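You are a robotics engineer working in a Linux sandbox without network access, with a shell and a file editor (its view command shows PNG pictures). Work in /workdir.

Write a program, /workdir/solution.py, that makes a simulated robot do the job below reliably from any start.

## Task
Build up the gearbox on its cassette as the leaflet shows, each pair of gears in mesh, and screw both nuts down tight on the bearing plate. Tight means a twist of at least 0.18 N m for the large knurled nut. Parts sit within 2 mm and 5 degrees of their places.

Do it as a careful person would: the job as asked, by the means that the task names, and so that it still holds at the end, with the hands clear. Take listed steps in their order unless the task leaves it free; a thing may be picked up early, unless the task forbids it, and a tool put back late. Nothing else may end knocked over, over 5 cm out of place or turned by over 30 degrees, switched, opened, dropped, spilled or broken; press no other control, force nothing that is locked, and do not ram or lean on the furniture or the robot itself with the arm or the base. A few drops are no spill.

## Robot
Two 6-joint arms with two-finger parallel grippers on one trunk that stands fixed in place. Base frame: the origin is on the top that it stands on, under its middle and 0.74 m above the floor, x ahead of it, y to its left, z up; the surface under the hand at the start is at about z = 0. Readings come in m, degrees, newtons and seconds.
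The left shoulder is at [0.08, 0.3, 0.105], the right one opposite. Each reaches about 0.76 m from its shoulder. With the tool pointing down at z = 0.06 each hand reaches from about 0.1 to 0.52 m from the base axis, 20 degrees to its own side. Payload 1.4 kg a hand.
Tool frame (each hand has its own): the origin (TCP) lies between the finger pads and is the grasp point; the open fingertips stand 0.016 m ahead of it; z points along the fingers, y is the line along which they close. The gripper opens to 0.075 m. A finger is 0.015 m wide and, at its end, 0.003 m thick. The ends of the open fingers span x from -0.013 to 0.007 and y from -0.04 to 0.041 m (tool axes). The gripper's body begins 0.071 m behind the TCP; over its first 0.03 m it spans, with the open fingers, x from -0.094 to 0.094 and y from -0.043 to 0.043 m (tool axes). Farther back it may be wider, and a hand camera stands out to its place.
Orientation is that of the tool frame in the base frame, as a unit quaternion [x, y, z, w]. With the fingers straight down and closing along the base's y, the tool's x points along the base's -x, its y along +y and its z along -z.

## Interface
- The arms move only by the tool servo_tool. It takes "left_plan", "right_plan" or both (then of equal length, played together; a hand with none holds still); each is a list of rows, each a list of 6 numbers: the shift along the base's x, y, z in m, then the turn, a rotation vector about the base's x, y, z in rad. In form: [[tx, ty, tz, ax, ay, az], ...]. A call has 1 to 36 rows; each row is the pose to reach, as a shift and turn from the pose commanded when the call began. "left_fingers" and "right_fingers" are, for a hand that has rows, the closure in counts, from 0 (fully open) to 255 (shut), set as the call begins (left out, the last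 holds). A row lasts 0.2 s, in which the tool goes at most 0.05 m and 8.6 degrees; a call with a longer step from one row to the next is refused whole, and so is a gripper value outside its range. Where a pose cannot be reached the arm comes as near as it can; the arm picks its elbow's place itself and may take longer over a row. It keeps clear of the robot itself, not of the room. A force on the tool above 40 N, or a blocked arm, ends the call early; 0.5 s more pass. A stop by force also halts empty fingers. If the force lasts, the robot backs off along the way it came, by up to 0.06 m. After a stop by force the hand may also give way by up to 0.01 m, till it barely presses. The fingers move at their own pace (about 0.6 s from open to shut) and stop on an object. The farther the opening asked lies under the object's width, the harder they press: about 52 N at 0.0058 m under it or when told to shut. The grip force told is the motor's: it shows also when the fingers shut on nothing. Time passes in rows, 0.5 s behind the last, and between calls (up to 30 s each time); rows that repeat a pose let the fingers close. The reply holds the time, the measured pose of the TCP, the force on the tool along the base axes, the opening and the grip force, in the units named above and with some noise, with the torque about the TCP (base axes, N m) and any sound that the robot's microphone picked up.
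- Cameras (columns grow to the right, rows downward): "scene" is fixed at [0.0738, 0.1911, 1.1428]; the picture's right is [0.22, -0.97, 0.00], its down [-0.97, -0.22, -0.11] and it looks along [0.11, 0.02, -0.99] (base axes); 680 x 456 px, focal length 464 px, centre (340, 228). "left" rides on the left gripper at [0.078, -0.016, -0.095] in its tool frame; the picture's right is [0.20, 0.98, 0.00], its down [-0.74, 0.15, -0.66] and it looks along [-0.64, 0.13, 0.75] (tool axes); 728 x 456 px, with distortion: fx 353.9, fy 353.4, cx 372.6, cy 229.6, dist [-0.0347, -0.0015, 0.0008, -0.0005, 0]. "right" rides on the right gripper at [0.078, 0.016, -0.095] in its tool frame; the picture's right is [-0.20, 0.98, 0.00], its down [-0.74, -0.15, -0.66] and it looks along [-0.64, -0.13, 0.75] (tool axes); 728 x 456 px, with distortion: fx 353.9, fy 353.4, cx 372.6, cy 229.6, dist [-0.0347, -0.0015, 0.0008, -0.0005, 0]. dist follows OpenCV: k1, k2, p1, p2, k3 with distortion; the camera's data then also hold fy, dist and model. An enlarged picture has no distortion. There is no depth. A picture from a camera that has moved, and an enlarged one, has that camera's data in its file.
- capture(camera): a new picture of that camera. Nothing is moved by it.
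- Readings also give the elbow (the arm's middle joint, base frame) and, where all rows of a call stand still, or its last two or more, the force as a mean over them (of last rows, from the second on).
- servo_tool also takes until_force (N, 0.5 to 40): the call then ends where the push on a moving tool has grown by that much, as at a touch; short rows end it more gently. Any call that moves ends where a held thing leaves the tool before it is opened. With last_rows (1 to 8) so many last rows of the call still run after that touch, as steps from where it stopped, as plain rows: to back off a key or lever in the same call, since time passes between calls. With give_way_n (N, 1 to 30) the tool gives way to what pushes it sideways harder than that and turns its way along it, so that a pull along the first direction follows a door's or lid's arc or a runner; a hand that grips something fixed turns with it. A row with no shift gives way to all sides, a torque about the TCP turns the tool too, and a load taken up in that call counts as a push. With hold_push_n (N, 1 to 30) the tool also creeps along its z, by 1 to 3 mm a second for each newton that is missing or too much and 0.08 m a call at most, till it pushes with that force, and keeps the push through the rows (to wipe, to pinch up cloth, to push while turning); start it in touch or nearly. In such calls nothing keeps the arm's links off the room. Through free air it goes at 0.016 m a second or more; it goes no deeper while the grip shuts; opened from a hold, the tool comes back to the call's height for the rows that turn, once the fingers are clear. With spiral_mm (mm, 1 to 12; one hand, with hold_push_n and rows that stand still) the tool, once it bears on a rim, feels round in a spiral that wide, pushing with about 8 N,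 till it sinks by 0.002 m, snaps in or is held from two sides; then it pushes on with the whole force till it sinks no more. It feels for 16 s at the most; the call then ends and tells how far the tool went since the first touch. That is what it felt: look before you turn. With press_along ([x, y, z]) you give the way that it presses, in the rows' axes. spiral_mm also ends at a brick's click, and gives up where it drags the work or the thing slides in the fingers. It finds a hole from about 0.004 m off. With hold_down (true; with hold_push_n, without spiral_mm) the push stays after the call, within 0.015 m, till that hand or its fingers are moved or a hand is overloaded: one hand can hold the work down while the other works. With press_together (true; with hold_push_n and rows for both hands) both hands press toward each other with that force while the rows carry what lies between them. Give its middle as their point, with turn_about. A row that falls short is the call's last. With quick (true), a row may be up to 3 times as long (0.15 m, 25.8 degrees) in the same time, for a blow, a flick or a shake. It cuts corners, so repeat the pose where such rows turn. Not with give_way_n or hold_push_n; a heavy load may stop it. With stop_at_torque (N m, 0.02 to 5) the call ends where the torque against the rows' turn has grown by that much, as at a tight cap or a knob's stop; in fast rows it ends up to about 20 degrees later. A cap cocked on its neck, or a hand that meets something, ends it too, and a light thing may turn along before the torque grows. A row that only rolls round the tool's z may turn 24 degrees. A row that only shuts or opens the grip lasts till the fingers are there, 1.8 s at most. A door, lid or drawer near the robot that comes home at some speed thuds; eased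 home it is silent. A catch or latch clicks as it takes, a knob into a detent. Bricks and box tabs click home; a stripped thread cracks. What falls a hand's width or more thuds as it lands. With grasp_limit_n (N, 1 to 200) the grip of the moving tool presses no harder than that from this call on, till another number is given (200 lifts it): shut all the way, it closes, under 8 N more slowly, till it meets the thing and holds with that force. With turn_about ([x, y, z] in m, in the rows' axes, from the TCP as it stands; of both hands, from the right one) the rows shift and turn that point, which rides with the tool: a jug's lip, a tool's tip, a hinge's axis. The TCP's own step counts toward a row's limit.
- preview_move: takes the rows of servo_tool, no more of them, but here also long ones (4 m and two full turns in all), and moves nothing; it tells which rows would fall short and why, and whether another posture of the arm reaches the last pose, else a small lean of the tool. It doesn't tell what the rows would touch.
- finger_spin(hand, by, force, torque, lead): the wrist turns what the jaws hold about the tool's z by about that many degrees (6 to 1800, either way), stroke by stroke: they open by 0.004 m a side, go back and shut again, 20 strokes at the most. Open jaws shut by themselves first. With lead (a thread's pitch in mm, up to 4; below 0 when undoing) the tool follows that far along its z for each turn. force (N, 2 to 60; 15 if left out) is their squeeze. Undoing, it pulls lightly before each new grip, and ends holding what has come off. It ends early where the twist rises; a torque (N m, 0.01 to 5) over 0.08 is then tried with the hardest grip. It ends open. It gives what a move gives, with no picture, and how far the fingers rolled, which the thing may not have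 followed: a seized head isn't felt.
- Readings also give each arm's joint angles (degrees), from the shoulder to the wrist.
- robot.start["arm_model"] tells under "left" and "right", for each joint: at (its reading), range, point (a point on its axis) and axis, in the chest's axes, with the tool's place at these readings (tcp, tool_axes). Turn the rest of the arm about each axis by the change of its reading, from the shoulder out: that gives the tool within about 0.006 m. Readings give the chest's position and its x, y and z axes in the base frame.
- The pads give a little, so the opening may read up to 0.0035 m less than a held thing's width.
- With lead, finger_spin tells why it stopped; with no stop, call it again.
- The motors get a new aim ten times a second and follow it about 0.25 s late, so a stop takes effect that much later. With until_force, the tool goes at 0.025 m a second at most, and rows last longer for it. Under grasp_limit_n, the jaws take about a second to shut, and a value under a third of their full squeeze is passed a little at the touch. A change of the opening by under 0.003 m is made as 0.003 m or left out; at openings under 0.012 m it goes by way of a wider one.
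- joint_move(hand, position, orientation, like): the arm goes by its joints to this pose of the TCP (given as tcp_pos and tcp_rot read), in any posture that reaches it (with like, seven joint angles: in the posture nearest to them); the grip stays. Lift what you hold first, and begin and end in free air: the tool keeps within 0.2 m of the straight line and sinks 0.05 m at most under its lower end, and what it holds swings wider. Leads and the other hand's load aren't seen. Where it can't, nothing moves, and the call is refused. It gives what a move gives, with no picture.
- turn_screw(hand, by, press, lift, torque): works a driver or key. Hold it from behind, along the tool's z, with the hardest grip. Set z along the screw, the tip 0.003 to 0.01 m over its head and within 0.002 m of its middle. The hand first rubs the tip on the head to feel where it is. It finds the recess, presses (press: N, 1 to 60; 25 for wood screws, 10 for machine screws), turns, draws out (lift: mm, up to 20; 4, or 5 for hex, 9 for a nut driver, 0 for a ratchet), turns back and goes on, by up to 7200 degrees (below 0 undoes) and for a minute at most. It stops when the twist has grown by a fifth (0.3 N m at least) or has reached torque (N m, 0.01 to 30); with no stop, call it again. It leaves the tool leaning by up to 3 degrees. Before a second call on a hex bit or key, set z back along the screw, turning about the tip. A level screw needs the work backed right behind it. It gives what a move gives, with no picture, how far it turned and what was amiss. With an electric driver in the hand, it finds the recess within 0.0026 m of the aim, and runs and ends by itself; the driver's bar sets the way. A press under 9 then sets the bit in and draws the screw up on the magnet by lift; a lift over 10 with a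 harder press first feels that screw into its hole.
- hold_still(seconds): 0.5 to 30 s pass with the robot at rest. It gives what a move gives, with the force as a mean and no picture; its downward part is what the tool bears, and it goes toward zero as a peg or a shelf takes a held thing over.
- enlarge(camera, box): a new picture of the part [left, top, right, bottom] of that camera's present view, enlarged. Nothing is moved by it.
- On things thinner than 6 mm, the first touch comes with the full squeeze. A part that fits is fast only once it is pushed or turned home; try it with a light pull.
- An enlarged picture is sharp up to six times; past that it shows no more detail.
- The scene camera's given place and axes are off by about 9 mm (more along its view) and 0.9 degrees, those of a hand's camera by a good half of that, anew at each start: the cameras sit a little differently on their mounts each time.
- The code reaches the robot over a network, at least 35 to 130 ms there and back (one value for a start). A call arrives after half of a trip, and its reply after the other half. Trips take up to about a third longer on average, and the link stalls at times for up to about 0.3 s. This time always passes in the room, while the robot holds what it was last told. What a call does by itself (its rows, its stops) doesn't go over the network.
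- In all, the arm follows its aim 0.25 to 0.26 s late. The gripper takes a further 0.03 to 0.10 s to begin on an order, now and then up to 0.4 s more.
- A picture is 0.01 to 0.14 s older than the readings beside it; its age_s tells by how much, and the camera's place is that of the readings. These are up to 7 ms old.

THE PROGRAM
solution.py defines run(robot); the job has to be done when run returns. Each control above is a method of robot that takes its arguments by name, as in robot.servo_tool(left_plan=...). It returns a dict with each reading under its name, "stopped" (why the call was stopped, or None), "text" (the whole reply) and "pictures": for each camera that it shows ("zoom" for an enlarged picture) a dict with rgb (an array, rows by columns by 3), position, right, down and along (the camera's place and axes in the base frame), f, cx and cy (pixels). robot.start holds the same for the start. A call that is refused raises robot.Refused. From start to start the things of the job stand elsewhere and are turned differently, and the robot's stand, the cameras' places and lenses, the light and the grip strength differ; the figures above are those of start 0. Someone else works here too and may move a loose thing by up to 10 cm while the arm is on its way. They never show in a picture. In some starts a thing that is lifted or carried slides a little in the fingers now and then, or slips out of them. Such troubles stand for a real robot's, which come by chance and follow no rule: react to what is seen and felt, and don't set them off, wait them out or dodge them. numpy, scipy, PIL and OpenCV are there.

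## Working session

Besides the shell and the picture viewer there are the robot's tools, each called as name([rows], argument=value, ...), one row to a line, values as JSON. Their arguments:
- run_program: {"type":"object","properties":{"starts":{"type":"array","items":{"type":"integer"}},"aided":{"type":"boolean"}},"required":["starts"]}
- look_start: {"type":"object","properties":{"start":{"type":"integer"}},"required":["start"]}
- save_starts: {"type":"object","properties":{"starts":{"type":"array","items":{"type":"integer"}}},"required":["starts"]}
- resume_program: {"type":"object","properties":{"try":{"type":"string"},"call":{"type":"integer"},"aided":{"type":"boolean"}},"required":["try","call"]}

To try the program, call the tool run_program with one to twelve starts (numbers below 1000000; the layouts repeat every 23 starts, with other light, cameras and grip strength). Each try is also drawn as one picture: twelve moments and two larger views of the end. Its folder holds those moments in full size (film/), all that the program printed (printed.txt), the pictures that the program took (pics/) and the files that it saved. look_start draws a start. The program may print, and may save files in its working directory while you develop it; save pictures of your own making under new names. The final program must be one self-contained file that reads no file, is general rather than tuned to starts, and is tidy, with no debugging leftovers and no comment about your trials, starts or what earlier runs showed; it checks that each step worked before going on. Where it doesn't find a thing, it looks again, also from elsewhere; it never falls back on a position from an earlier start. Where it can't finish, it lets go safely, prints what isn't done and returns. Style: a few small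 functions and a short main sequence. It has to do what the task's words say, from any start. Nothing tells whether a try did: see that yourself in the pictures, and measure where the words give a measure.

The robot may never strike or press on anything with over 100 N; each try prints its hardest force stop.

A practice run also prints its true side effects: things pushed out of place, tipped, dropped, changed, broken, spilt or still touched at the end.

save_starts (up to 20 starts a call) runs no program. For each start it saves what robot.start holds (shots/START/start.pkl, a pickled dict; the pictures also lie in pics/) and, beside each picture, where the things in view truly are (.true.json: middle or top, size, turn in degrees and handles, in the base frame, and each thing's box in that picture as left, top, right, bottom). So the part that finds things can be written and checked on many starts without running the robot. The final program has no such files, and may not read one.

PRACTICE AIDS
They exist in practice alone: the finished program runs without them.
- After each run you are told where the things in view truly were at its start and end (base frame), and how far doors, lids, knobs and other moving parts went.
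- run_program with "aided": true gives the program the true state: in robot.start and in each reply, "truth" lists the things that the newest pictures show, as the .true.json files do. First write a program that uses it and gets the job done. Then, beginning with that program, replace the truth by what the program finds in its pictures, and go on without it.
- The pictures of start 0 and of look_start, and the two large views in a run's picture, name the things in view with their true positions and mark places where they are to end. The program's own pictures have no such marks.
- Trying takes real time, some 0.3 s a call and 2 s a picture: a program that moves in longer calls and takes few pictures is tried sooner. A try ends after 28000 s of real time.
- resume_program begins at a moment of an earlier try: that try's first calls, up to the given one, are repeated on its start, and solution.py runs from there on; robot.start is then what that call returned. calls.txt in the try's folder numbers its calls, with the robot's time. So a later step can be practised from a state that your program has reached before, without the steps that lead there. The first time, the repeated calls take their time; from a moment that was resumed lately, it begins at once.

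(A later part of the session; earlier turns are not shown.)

run_program(starts=[0], aided=true)

```text
start 0: the program ran to its end; ended at 0 s after 5 calls; force stops 0; side effects: none; picture: runs/004_start0/film.png
truly, at the start (base frame, m): ball bearing middle [0.159, 0.415, 0.005], turned -167.0 degrees; ball bearing middle [0.274, 0.02, 0.005], turned 62.0 degrees; input shaft middle [0.365, 0.303, 0.054], turned -17.0 degrees; output shaft middle [0.446, 0.334, 0.059], turned -115.0 degrees; white banded output gear middle [0.44, 0.036, 0.01], turned -121.0 degrees; yellow banded output gear middle [0.18, -0.101, 0.01], turned 68.0 degrees; yellow banded input gear middle [0.461, 0.164, 0.01], turned -123.0 degrees; red banded output gear middle [0.383, -0.112, 0.01], turned 109.0 degrees; red banded input gear middle [0.443, 0.515, 0.01], turned -26.0 degrees; blue banded output gear middle [0.175, 0.208, 0.01], turned -126.0 degrees; bearing plate middle [0.552, -0.146, 0.006], turned -97.0 degrees; large knurled nut middle [0.371, 0.439, 0.008], turned -44.0 degrees; large knurled nut middle [0.329, -0.041, 0.008], turned 131.0 degrees; shaft block middle [0.457, 0.359, 0.012], turned -115.0 degrees; gearbox leaflet middle [0.623, 0.217, 0.133], turned -93.0 degrees; blue relay middle [0.294, 0.608, 0.022], turned -90.0 degrees
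truly, at the end (base frame, m): ball bearing middle [0.159, 0.415, 0.005], turned -167.0 degrees; ball bearing middle [0.274, 0.02, 0.005], turned 62.0 degrees; input shaft middle [0.365, 0.303, 0.054], turned -17.0 degrees; output shaft middle [0.446, 0.334, 0.059], turned -115.0 degrees; white banded output gear middle [0.44, 0.036, 0.01], turned -121.0 degrees; yellow banded output gear middle [0.18, -0.101, 0.01], turned 68.0 degrees; yellow banded input gear middle [0.461, 0.164, 0.01], turned -123.0 degrees; red banded output gear middle [0.383, -0.112, 0.01], turned 109.0 degrees; red banded input gear middle [0.443, 0.515, 0.01], turned -26.0 degrees; blue banded output gear middle [0.175, 0.208, 0.01], turned -126.0 degrees; bearing plate middle [0.552, -0.146, 0.006], turned -97.0 degrees; large knurled nut middle [0.371, 0.439, 0.008], turned -44.0 degrees; large knurled nut middle [0.329, -0.041, 0.008], turned 131.0 degrees; shaft block middle [0.457, 0.359, 0.012], turned -115.0 degrees; gearbox leaflet middle [0.623, 0.217, 0.133], turned -93.0 degrees; blue relay middle [0.294, 0.608, 0.022], turned -90.0 degrees
3.09 times; it has an f, cx and cy of its own
(456, 680, 3) {'position': array([0.0738, 0.1911, 1.1428]), 'right': array([ 0.2222, -0.975 ,  0.    ]), 'down': array([-0.9693, -0.2209, -0.1084]), 'along': array([ 0.1057,  0.0241, -0.9941]), 'f': 2868.0, 'cx': 123.6, 'cy': 432.0, 'age_s': 0.018}
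```

```bash
cd /workdir; ls runs/004_start0 runs/004_start0/pics; cat runs/004_start0/calls.txt
```

```text
runs/004_start0:
calls.txt
film
film.png
pics
printed.txt
solution.py

runs/004_start0/pics:
000_left.json
000_left.png
000_right.json
000_right.png
000_scene.json
000_scene.png
001_zoom.json
001_zoom.png
002_zoom.json
002_zoom.png
003_zoom.json
003_zoom.png
004_zoom.json
004_zoom.png
005_zoom.json
005_zoom.png
1 0.1 s enlarge
2 0.1 s enlarge
3 0.2 s enlarge
4 0.2 s enlarge
5 0.3 s enlarge
```

View /workdir/runs/004_start0/pics/001_zoom.png

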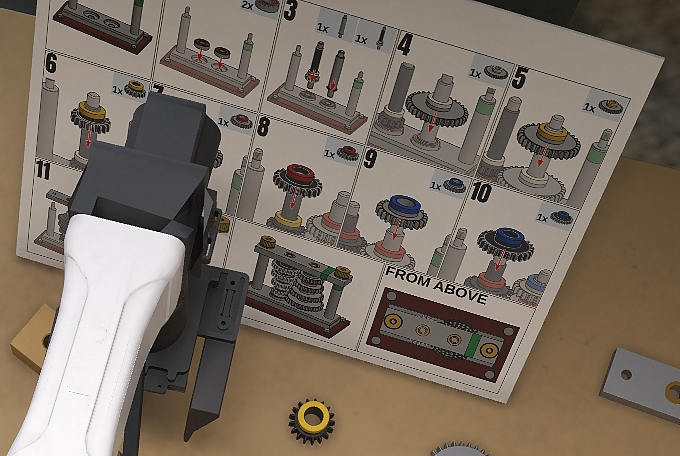

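View /workdir/runs/004_start0/pics/005_zoom.png

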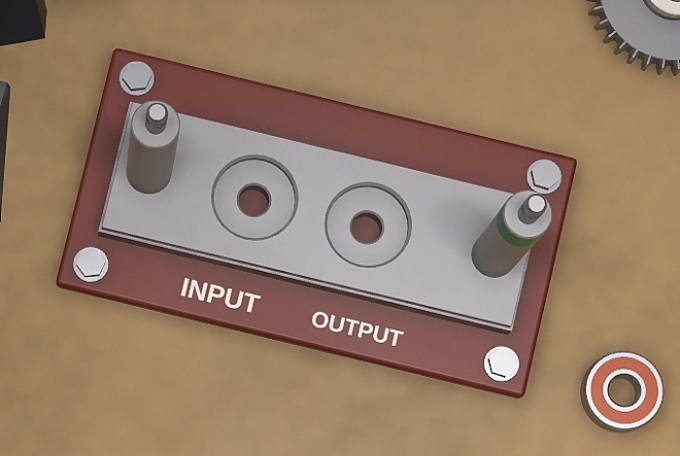

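View /workdir/runs/004_start0/film.png

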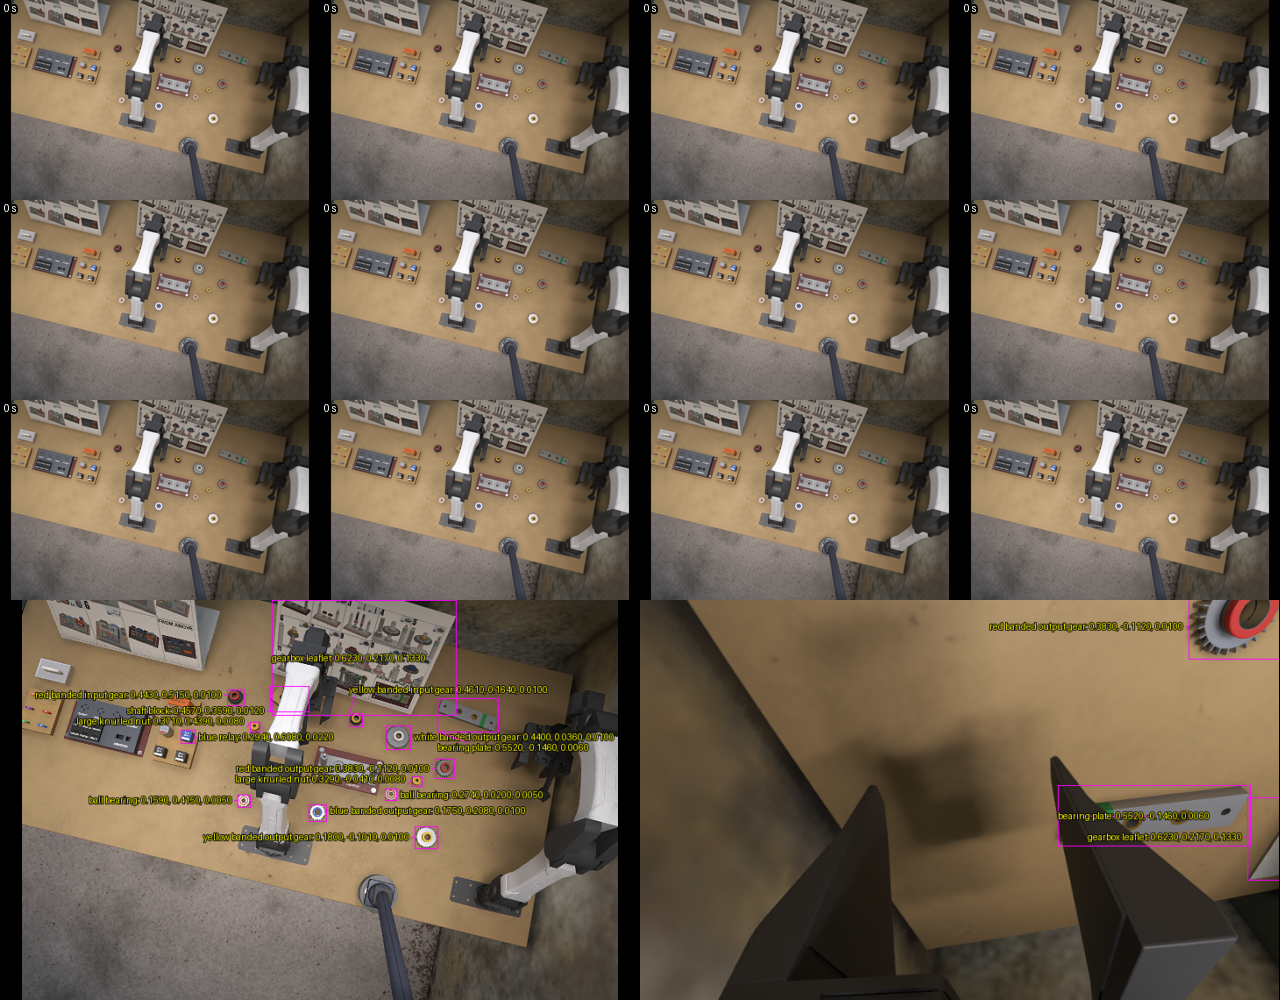

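```bash
cd /workdir; mkdir -p view; python3 -c "
import cv2,numpy as np
for k in range(2):
    ims=[]
    for s in range(k*12,k*12+12):
        im=cv2.imread(f'shots/{s}/pics/000_scene.png'); cv2.putText(im,str(s),(5,30),0,1,(0,255,0),2); ims.append(im)
    m=np.vstack([np.hstack(ims[i*3:i*3+3]) for i in range(4)])
    cv2.imwrite(f'view/m{k}.png',m)
"
```

```text
(no output)
```

View /workdir/view/m0.png

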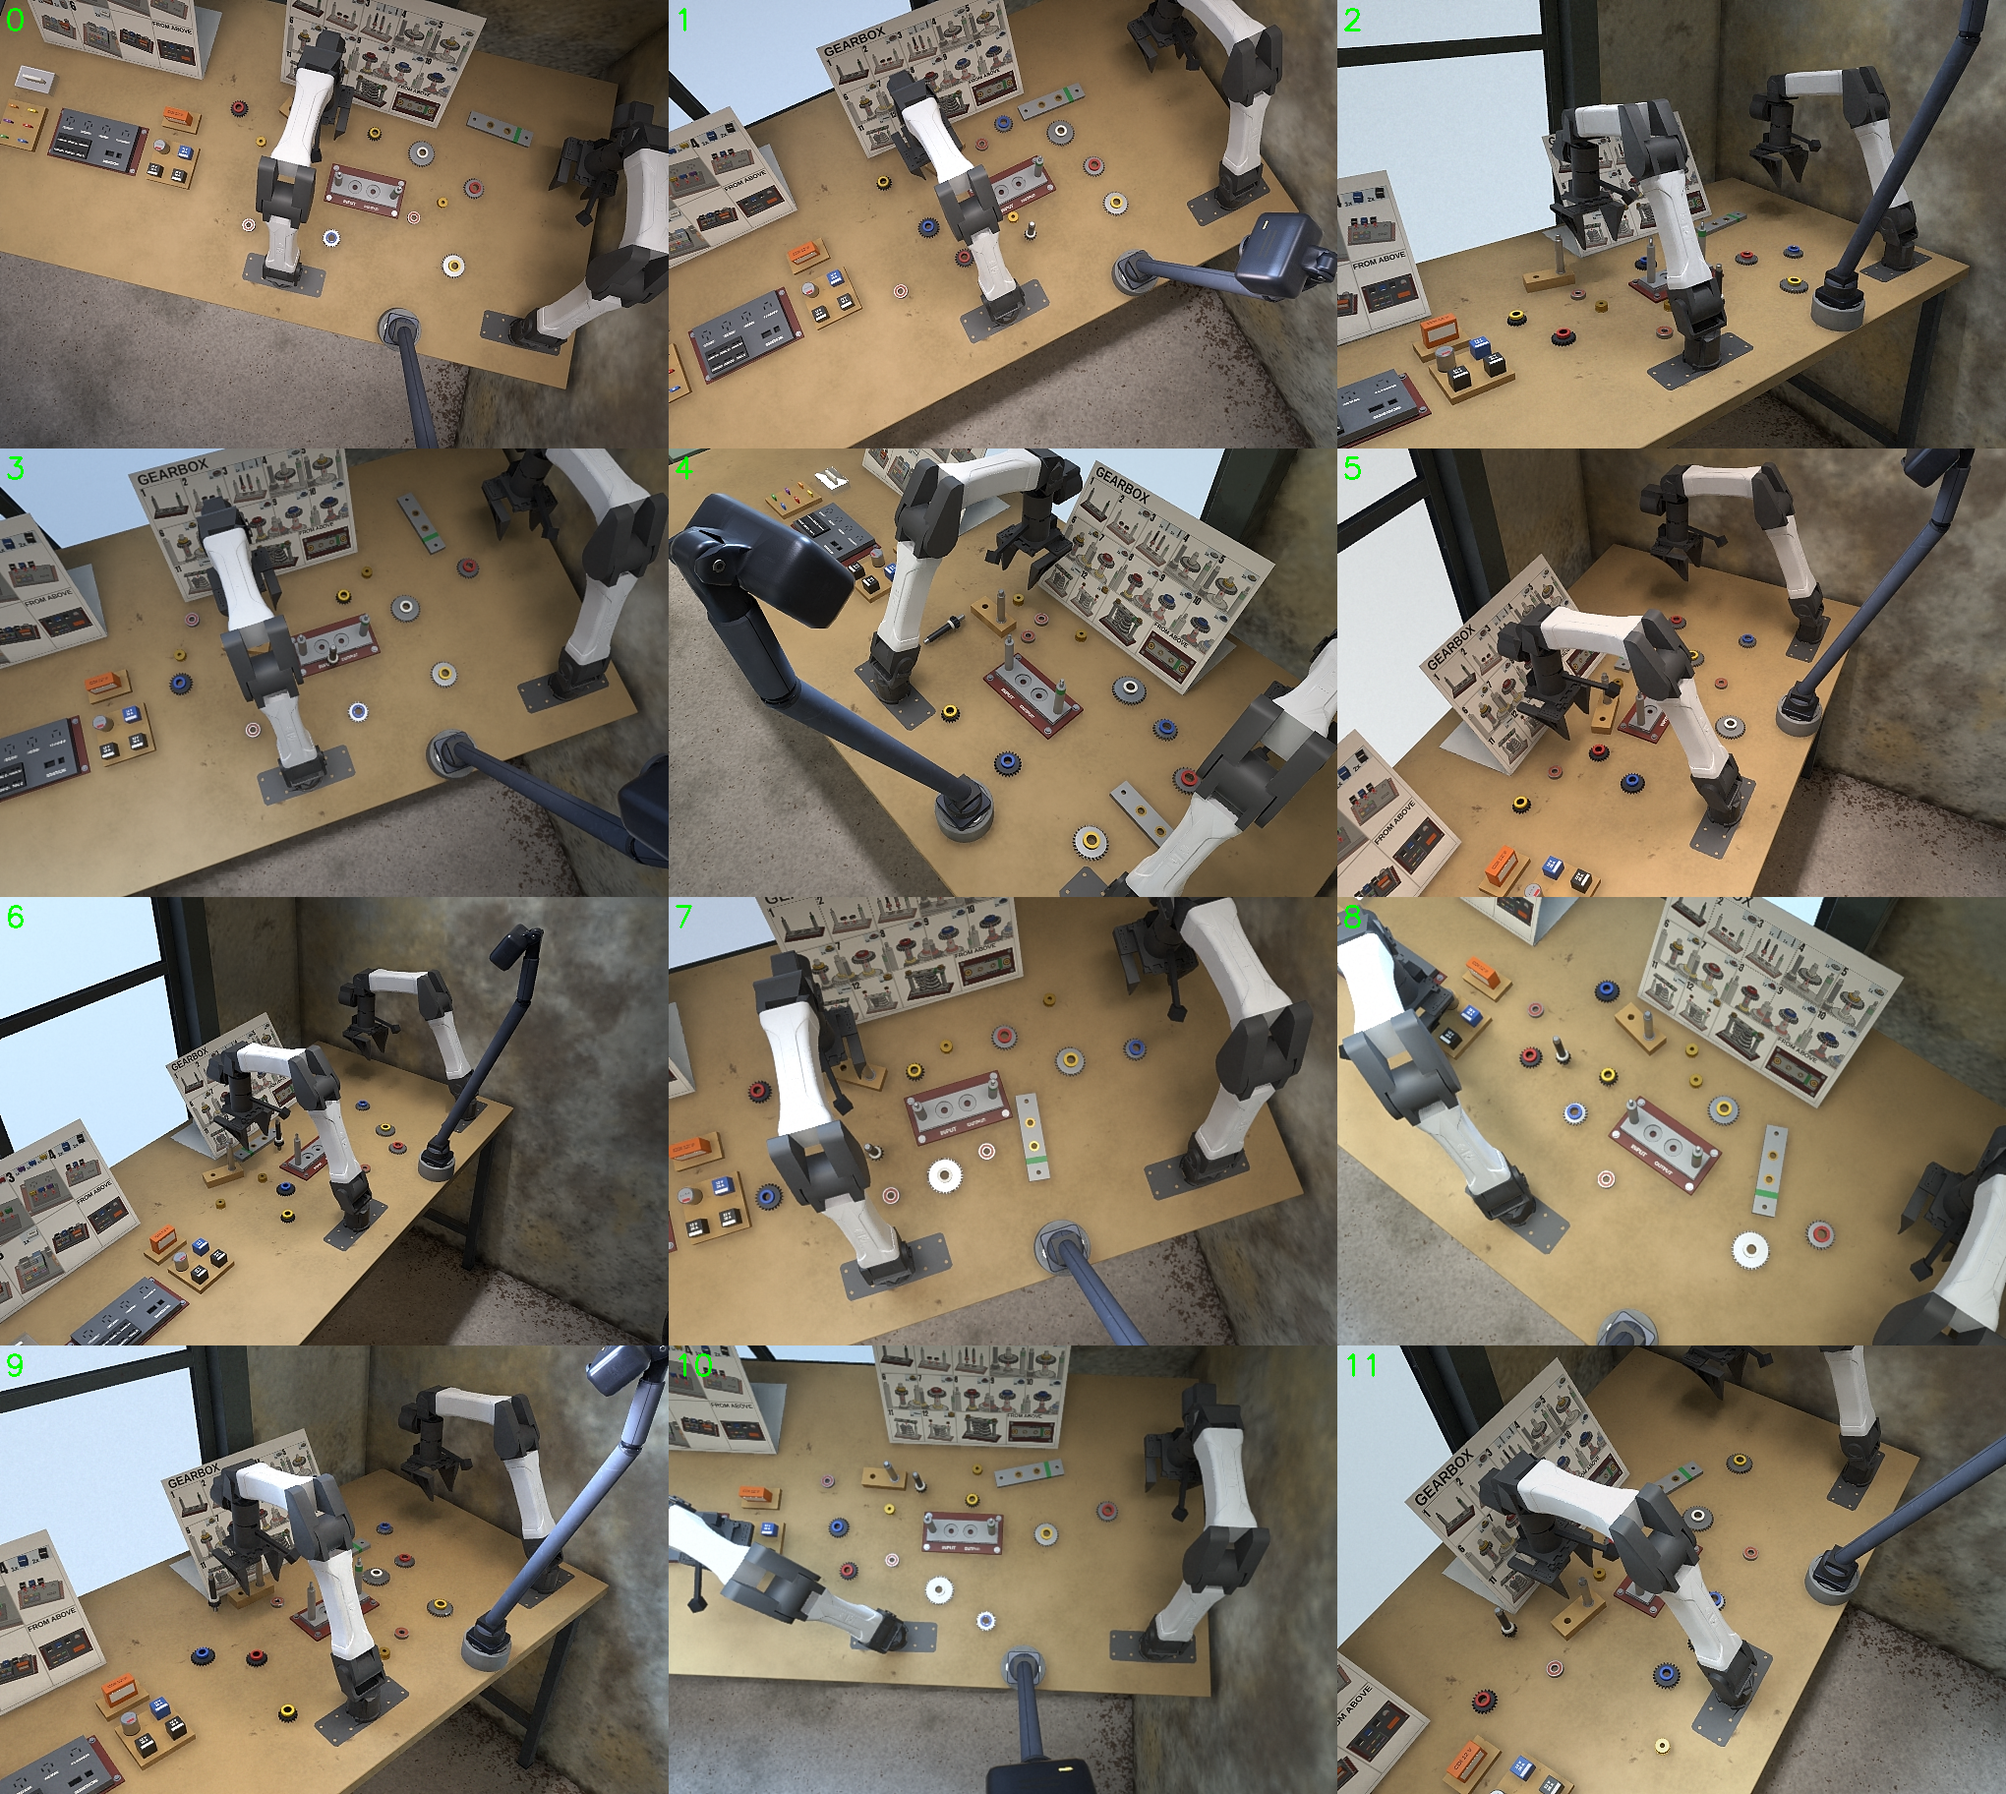

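View /workdir/view/m1.png

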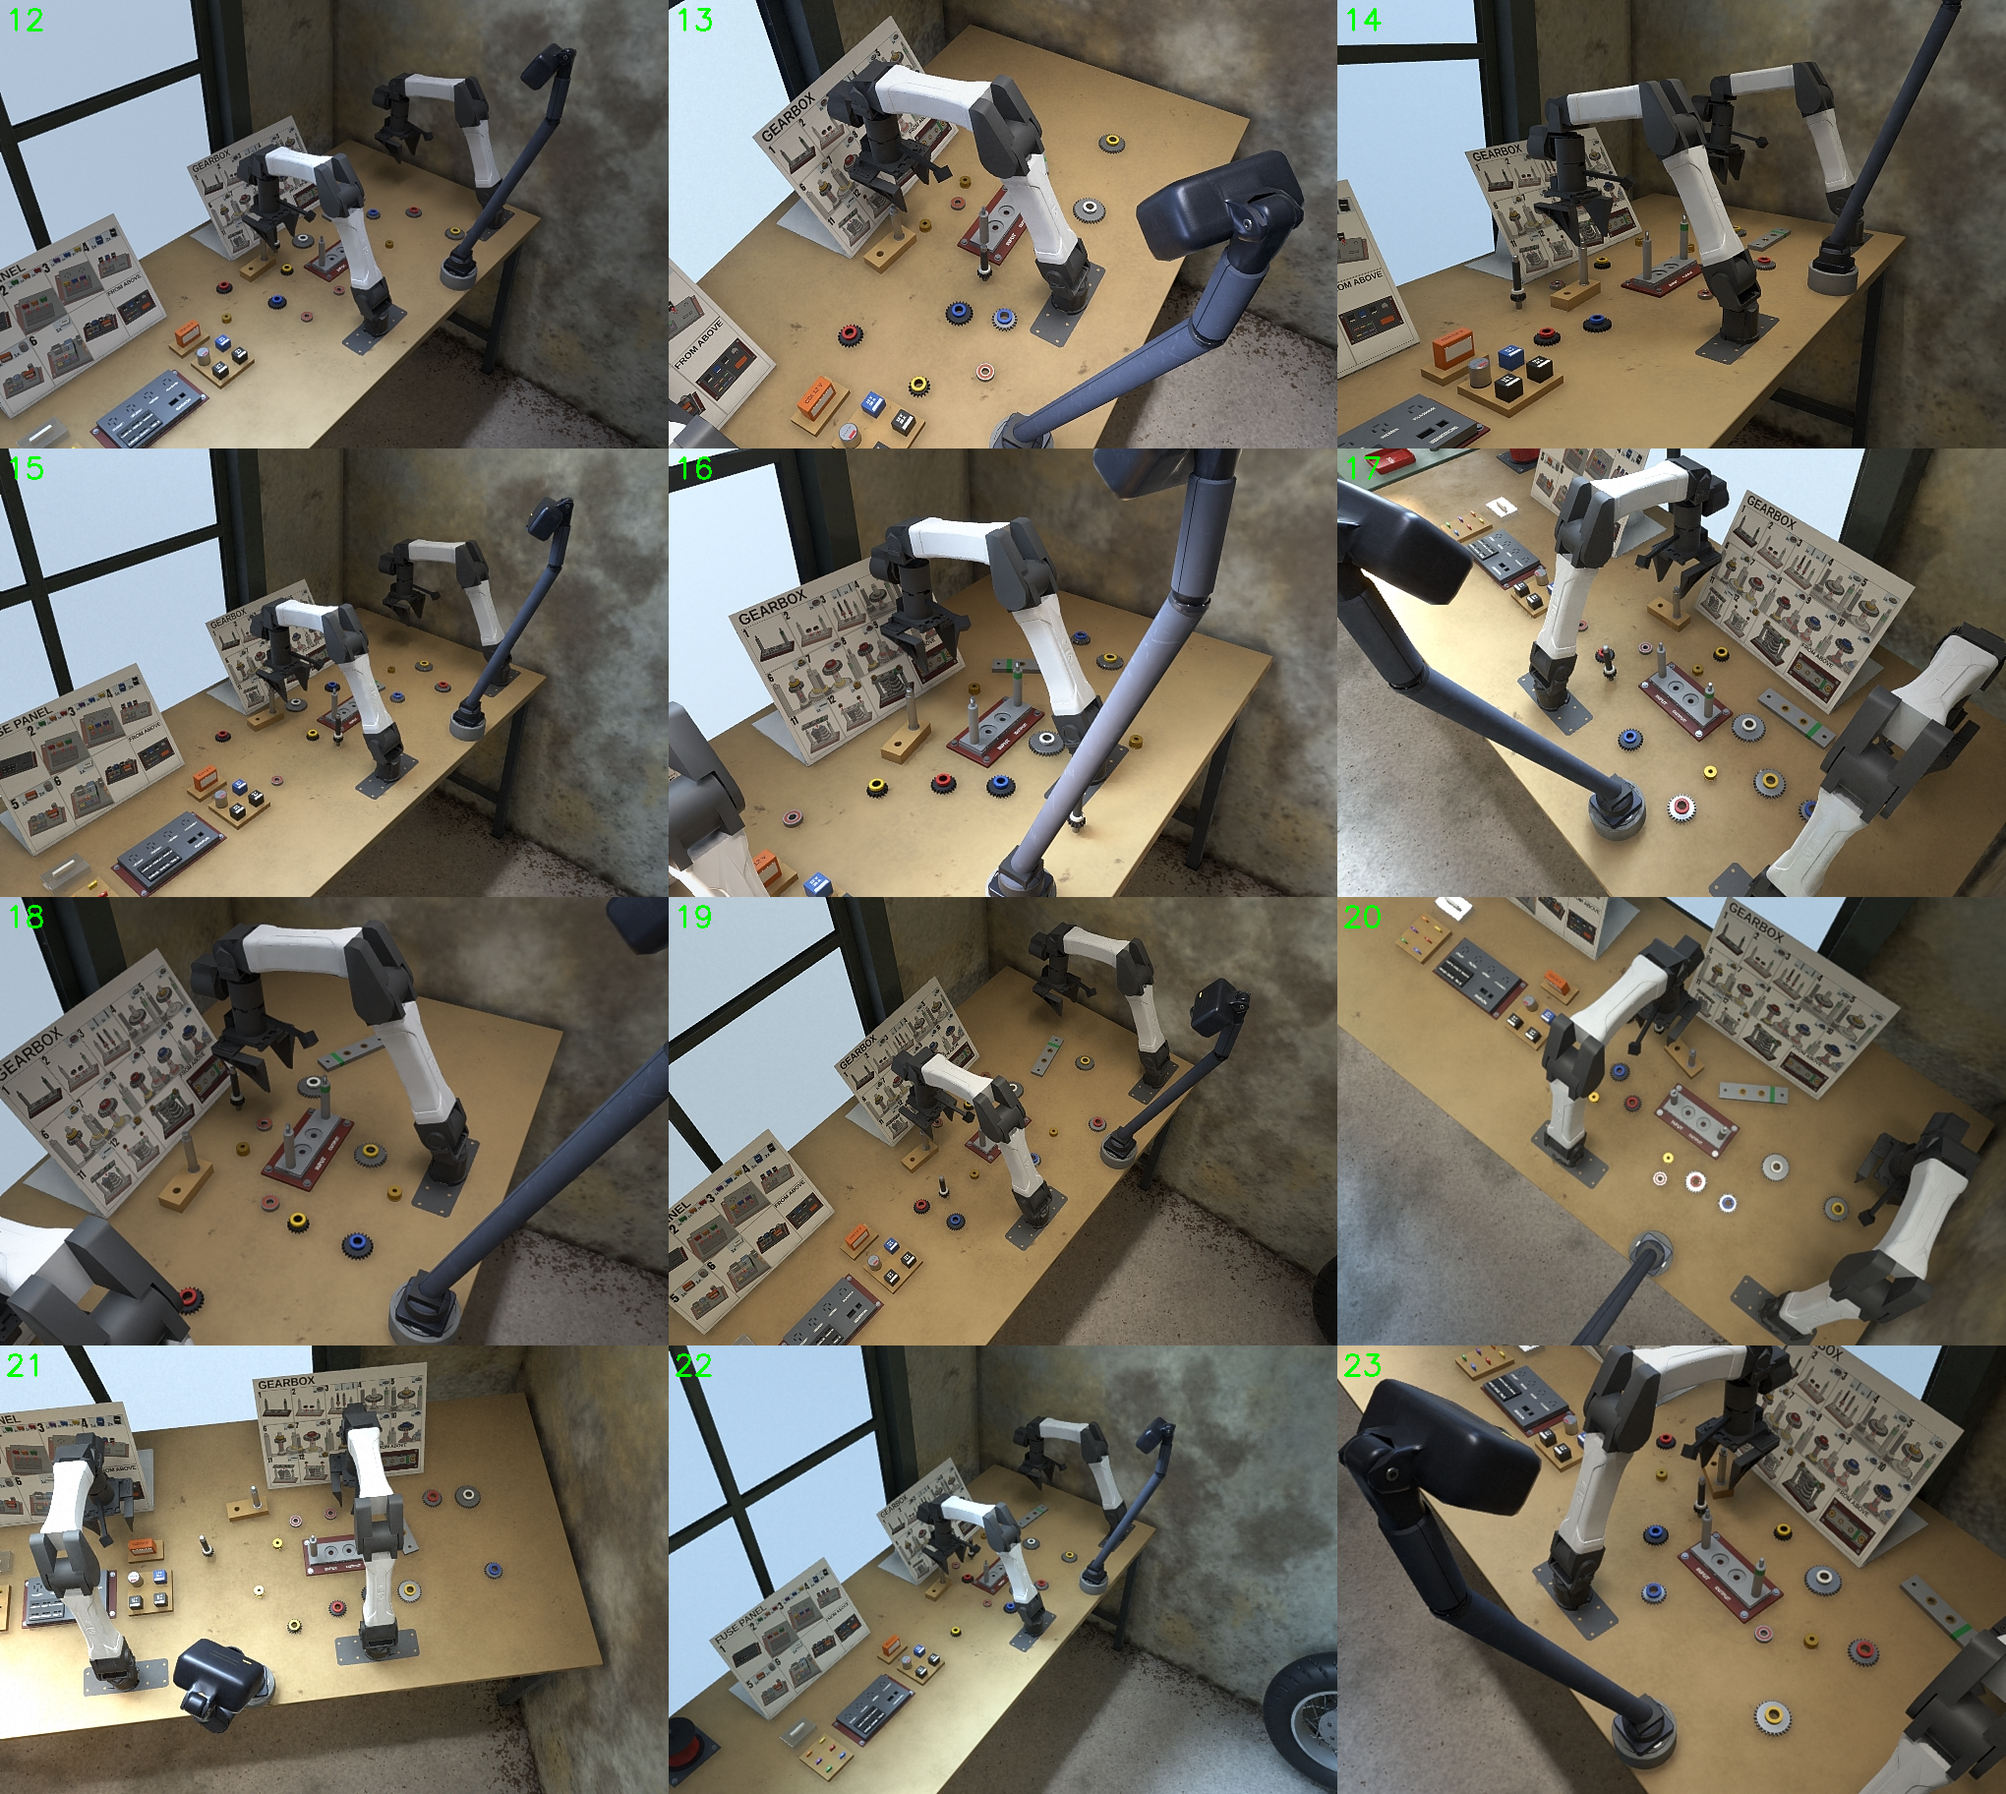

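```bash
cd /workdir; cat > tools_layouts.py <<'E'
import json,pickle,numpy as np,os
import matplotlib
E
python3 -c "import matplotlib; print(matplotlib.__version__)"; pip list 2>/dev/null; which gcc g++ cc clang
cat > tools_layouts.py <<'E'
import json,pickle,numpy as np,os,cv2
lay={}
for s in range(40):
    th=lay.setdefault(s%23,{})
    for c in ['scene','left','right']:
        d=json.load(open(f'shots/{s}/pics/000_{c}.true.json'))
        for t in d['things']:
            k=(t['name'],round(t['centre'][0],2),round(t['centre'][1],2))
            if not any(a[0]==k[0] and abs(a[1]-k[1])<.015 and abs(a[2]-k[2])<.015 for a in th): th[k]=t
pickle.dump(lay,open('layouts.pkl','wb'))
for s,th in lay.items():
    o=[]
    for n in ['input shaft','output shaft','bearing plate','gearbox leaflet']:
        for k,t in th.items():
            if k[0]==n: o.append(f"{n[:9]} {t['centre']} y{t['yaw']:.0f} t{t['tilt']}")
    print(s,len(th),' | '.join(o))
print(set(k[0] for th in lay.values() for k in th))
E
python3 tools_layouts.py
cat > solution.py <<'E'
import numpy as np
def run(robot):
    for b in ([360,40,590,270],[370,70,480,144],[440,100,550,174],[490,130,600,204],[360,100,470,174],[420,130,530,204],[470,170,580,244],[355,130,465,204],[420,180,530,254]):
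        r=robot.enlarge(camera="scene", box=b)
E
```

```text
0 17 input sha [0.365, 0.303, 0.054] y-17 t0 | output sh [0.446, 0.334, 0.059] y-115 t0 | bearing p [0.552, -0.146, 0.006] y-97 t0 | gearbox l [0.623, 0.217, 0.133] y-93 t0
1 16 input sha [0.187, 0.169, 0.054] y173 t0 | output sh [0.47, 0.235, 0.059] y-64 t0 | bearing p [0.473, -0.041, 0.006] y-93 t0 | gearbox l [0.629, 0.215, 0.133] y-92 t0
2 16 input sha [0.16, 0.173, 0.054] y27 t0 | output sh [0.466, 0.355, 0.059] y-104 t0 | bearing p [0.482, -0.135, 0.006] y-83 t0 | gearbox l [0.635, 0.056, 0.133] y-89 t0
3 18 input sha [0.272, 0.169, 0.062] y-64 t0 | output sh [0.366, 0.311, 0.059] y-115 t0 | bearing p [0.54, -0.148, 0.006] y-172 t0 | gearbox l [0.614, 0.232, 0.133] y-90 t0
4 16 input sha [0.233, 0.351, 0.012] y-91 t96 | output sh [0.337, 0.28, 0.059] y-90 t0 | bearing p [0.227, -0.23, 0.006] y-95 t0 | gearbox l [0.581, 0.108, 0.133] y-90 t0
5 18 input sha [0.178, 0.178, 0.054] y-29 t0 | output sh [0.413, 0.149, 0.059] y-72 t0 | bearing p [0.453, -0.058, 0.006] y95 t0 | gearbox l [0.602, 0.199, 0.133] y-89 t0
6 16 input sha [0.416, 0.185, 0.054] y23 t0 | output sh [0.445, 0.35, 0.059] y-115 t0 | bearing p [0.479, 0.208, 0.006] y89 t0 | gearbox l [0.628, 0.124, 0.133] y-89 t0
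7 16 input sha [0.269, 0.276, 0.054] y-60 t0 | output sh [0.419, 0.247, 0.059] y-123 t0 | bearing p [0.214, -0.015, 0.006] y171 t0 | gearbox l [0.631, 0.108, 0.133] y-90 t0
8 16 input sha [0.332, 0.409, 0.054] y55 t0 | output sh [0.466, 0.304, 0.059] y-102 t0 | bearing p [0.385, -0.031, 0.006] y-156 t0
9 18 input sha [0.496, 0.363, 0.054] y89 t0 | output sh [0.485, 0.242, 0.059] y-92 t0 | bearing p [0.469, -0.006, 0.006] y-90 t0 | gearbox l [0.629, 0.148, 0.133] y-88 t0
10 16 input sha [0.416, 0.259, 0.054] y50 t0 | output sh [0.437, 0.325, 0.059] y-93 t0 | bearing p [0.47, 0.0, 0.006] y-76 t0
11 17 input sha [0.479, 0.423, 0.054] y-99 t0 | output sh [0.386, 0.296, 0.059] y-102 t0 | bearing p [0.415, -0.053, 0.006] y-111 t0 | gearbox l [0.601, 0.178, 0.133] y-89 t0
12 16 input sha [0.472, 0.25, 0.054] y38 t0 | output sh [0.453, 0.314, 0.059] y-88 t0 | bearing p [0.463, -0.054, 0.006] y-92 t0 | gearbox l [0.631, 0.158, 0.133] y-90 t0
13 17 input sha [0.222, -0.259, 0.054] y104 t0 | output sh [0.415, -0.249, 0.059] y-98 t0 | bearing p [0.307, -0.624, 0.006] y127 t0 | gearbox l [0.578, -0.375, 0.133] y-88 t0
14 18 input sha [0.459, 0.438, 0.054] y-143 t0 | output sh [0.4, 0.319, 0.059] y-86 t0 | bearing p [0.23, -0.195, 0.006] y-91 t0 | gearbox l [0.631, 0.143, 0.133] y-90 t0
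15 17 input sha [0.238, 0.294, 0.054] y143 t0 | output sh [0.469, 0.323, 0.059] y-99 t0 | bearing p [0.396, -0.016, 0.006] y171 t0 | gearbox l [0.631, 0.158, 0.133] y-90 t0
16 17 input sha [0.009, -0.169, 0.054] y59 t0 | output sh [0.383, -0.19, 0.059] y-80 t0 | bearing p [0.332, -0.514, 0.006] y33 t0 | gearbox l [0.561, -0.229, 0.133] y-94 t0
17 16 input sha [0.182, 0.256, 0.054] y-157 t0 | output sh [0.406, 0.285, 0.059] y-85 t0 | bearing p [0.396, -0.086, 0.006] y-88 t0 | gearbox l [0.557, 0.079, 0.133] y-92 t0
18 16 input sha [0.49, -0.282, 0.054] y-169 t0 | output sh [0.463, -0.095, 0.059] y-88 t0 | bearing p [0.355, -0.545, 0.006] y60 t0
19 16 input sha [0.294, 0.408, 0.054] y-177 t0 | output sh [0.431, 0.332, 0.059] y-95 t0 | bearing p [0.375, -0.17, 0.006] y-78 t0 | gearbox l [0.627, 0.18, 0.133] y-86 t0
20 16 input sha [0.44, 0.318, 0.054] y131 t0 | output sh [0.415, 0.198, 0.059] y-102 t0 | bearing p [0.452, 0.034, 0.006] y-58 t0 | gearbox l [0.631, 0.108, 0.133] y-90 t0
21 16 input sha [0.35, 0.088, 0.054] y-149 t0 | output sh [0.467, -0.045, 0.059] y-84 t0 | bearing p [0.374, -0.403, 0.006] y15 t0
22 16 input sha [0.443, 0.142, 0.054] y-38 t0 | output sh [0.437, 0.316, 0.059] y-86 t0 | bearing p [0.396, -0.201, 0.006] y-96 t0 | gearbox l [0.616, 0.163, 0.133] y-88 t0
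{'bearing plate', 'yellow banded output gear', 'red banded output gear', 'output shaft', 'gearbox leaflet', 'blue banded output gear', 'input shaft', 'blue relay', 'ball bearing', 'blue banded input gear', 'fuse panel leaflet', 'ignition holder', 'ignition module', 'black relay', 'shaft block', 'yellow banded input gear', 'red banded input gear', 'white banded output gear', 'large knurled nut'}Traceback (most recent call last):
  File "<string>", line 1, in <module>
    import matplotlib; print(matplotlib.__version__)
    ^^^^^^^^^^^^^^^^^
ModuleNotFoundError: No module named 'matplotlib'
which: no gcc in (/usr/local/sbin:/usr/local/bin:/usr/sbin:/usr/bin:/sbin:/bin)
which: no g++ in (/usr/local/sbin:/usr/local/bin:/usr/sbin:/usr/bin:/sbin:/bin)
which: no cc in (/usr/local/sbin:/usr/local/bin:/usr/sbin:/usr/bin:/sbin:/bin)
which: no clang in (/usr/local/sbin:/usr/local/bin:/usr/sbin:/usr/bin:/sbin:/bin)
```

run_program(starts=[17], aided=true)

```text
start 17: the program ran to its end; ended at 1 s after 9 calls; force stops 0; side effects: none; picture: runs/005_start17/film.png
truly, at the start (base frame, m): ball bearing middle [0.228, 0.431, 0.005], turned 19.0 degrees; ball bearing middle [0.294, 0.27, 0.005], turned -43.0 degrees; input shaft middle [0.182, 0.256, 0.054], turned -157.0 degrees; output shaft middle [0.406, 0.285, 0.059], turned -85.0 degrees; white banded output gear middle [0.309, -0.037, 0.01], turned -55.0 degrees; yellow banded output gear middle [0.246, -0.147, 0.01], turned 52.0 degrees; yellow banded input gear middle [0.407, 0.136, 0.01], turned 65.0 degrees; red banded output gear middle [0.091, -0.071, 0.01], turned -60.0 degrees; red banded input gear middle [0.213, 0.318, 0.01], turned 96.0 degrees; blue banded output gear middle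 [0.259, -0.236, 0.01], turned -89.0 degrees; blue banded input gear middle [0.114, 0.106, 0.01], turned 67.0 degrees; bearing plate middle [0.396, -0.086, 0.006], turned -88.0 degrees; large knurled nut middle [0.337, 0.141, 0.008], turned 139.0 degrees; large knurled nut middle [0.178, -0.057, 0.008], turned 122.0 degrees; shaft block middle [0.404, 0.312, 0.012], turned -85.0 degrees; gearbox leaflet middle [0.557, 0.079, 0.133], turned -92.0 degrees
truly, at the end (base frame, m): ball bearing middle [0.228, 0.431, 0.005], turned 19.0 degrees; ball bearing middle [0.294, 0.27, 0.005], turned -43.0 degrees; input shaft middle [0.182, 0.256, 0.054], turned -157.0 degrees; output shaft middle [0.406, 0.285, 0.059], turned -85.0 degrees; white banded output gear middle [0.309, -0.037, 0.01], turned -55.0 degrees; yellow banded output gear middle [0.246, -0.147, 0.01], turned 52.0 degrees; yellow banded input gear middle [0.407, 0.136, 0.01], turned 65.0 degrees; red banded output gear middle [0.091, -0.071, 0.01], turned -60.0 degrees; red banded input gear middle [0.213, 0.318, 0.01], turned 96.0 degrees; blue banded output gear middle [0.259, -0.236, 0.01], turned -89.0 degrees; blue banded input gear middle [0.114, 0.106, 0.01], turned 67.0 degrees; bearing plate middle [0.396, -0.086, 0.006], turned -88.0 degrees; large knurled nut middle [0.337, 0.141, 0.008], turned 139.0 degrees; large knurled nut middle [0.178, -0.057, 0.008], turned 122.0 degrees; shaft block middle [0.404, 0.312, 0.012], turned -85.0 degrees; gearbox leaflet middle [0.557, 0.079, 0.133], turned -92.0 degrees
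```

```bash
cd /workdir; cat > mont.py <<'E'
import cv2,numpy as np,sys
def montage(files,out,cols=3,scale=1.0,label=True):
    ims=[]
    for f in files:
        im=cv2.imread(f) if isinstance(f,str) else f.copy()
        if scale!=1: im=cv2.resize(im,None,fx=scale,fy=scale,interpolation=cv2.INTER_AREA if scale<1 else cv2.INTER_CUBIC)
        if label and isinstance(f,str): cv2.putText(im,f.split('/')[-1][:-4],(5,15),0,0.5,(0,255,0),1)
        ims.append(im)
    h=max(i.shape[0] for i in ims); w=max(i.shape[1] for i in ims)
    rows=(len(ims)+cols-1)//cols
    m=np.zeros((rows*h,cols*w,3),np.uint8)
    for i,im in enumerate(ims): m[i//cols*h:i//cols*h+im.shape[0],i%cols*w:i%cols*w+im.shape[1]]=im
    cv2.imwrite(out,m)
if __name__=='__main__':
    montage(sys.argv[4:],sys.argv[1],int(sys.argv[2]),float(sys.argv[3]))
E
python3 mont.py view/a.png 3 1 runs/005_start17/pics/00[1-9]_zoom.png
```

```text
(no output)
```

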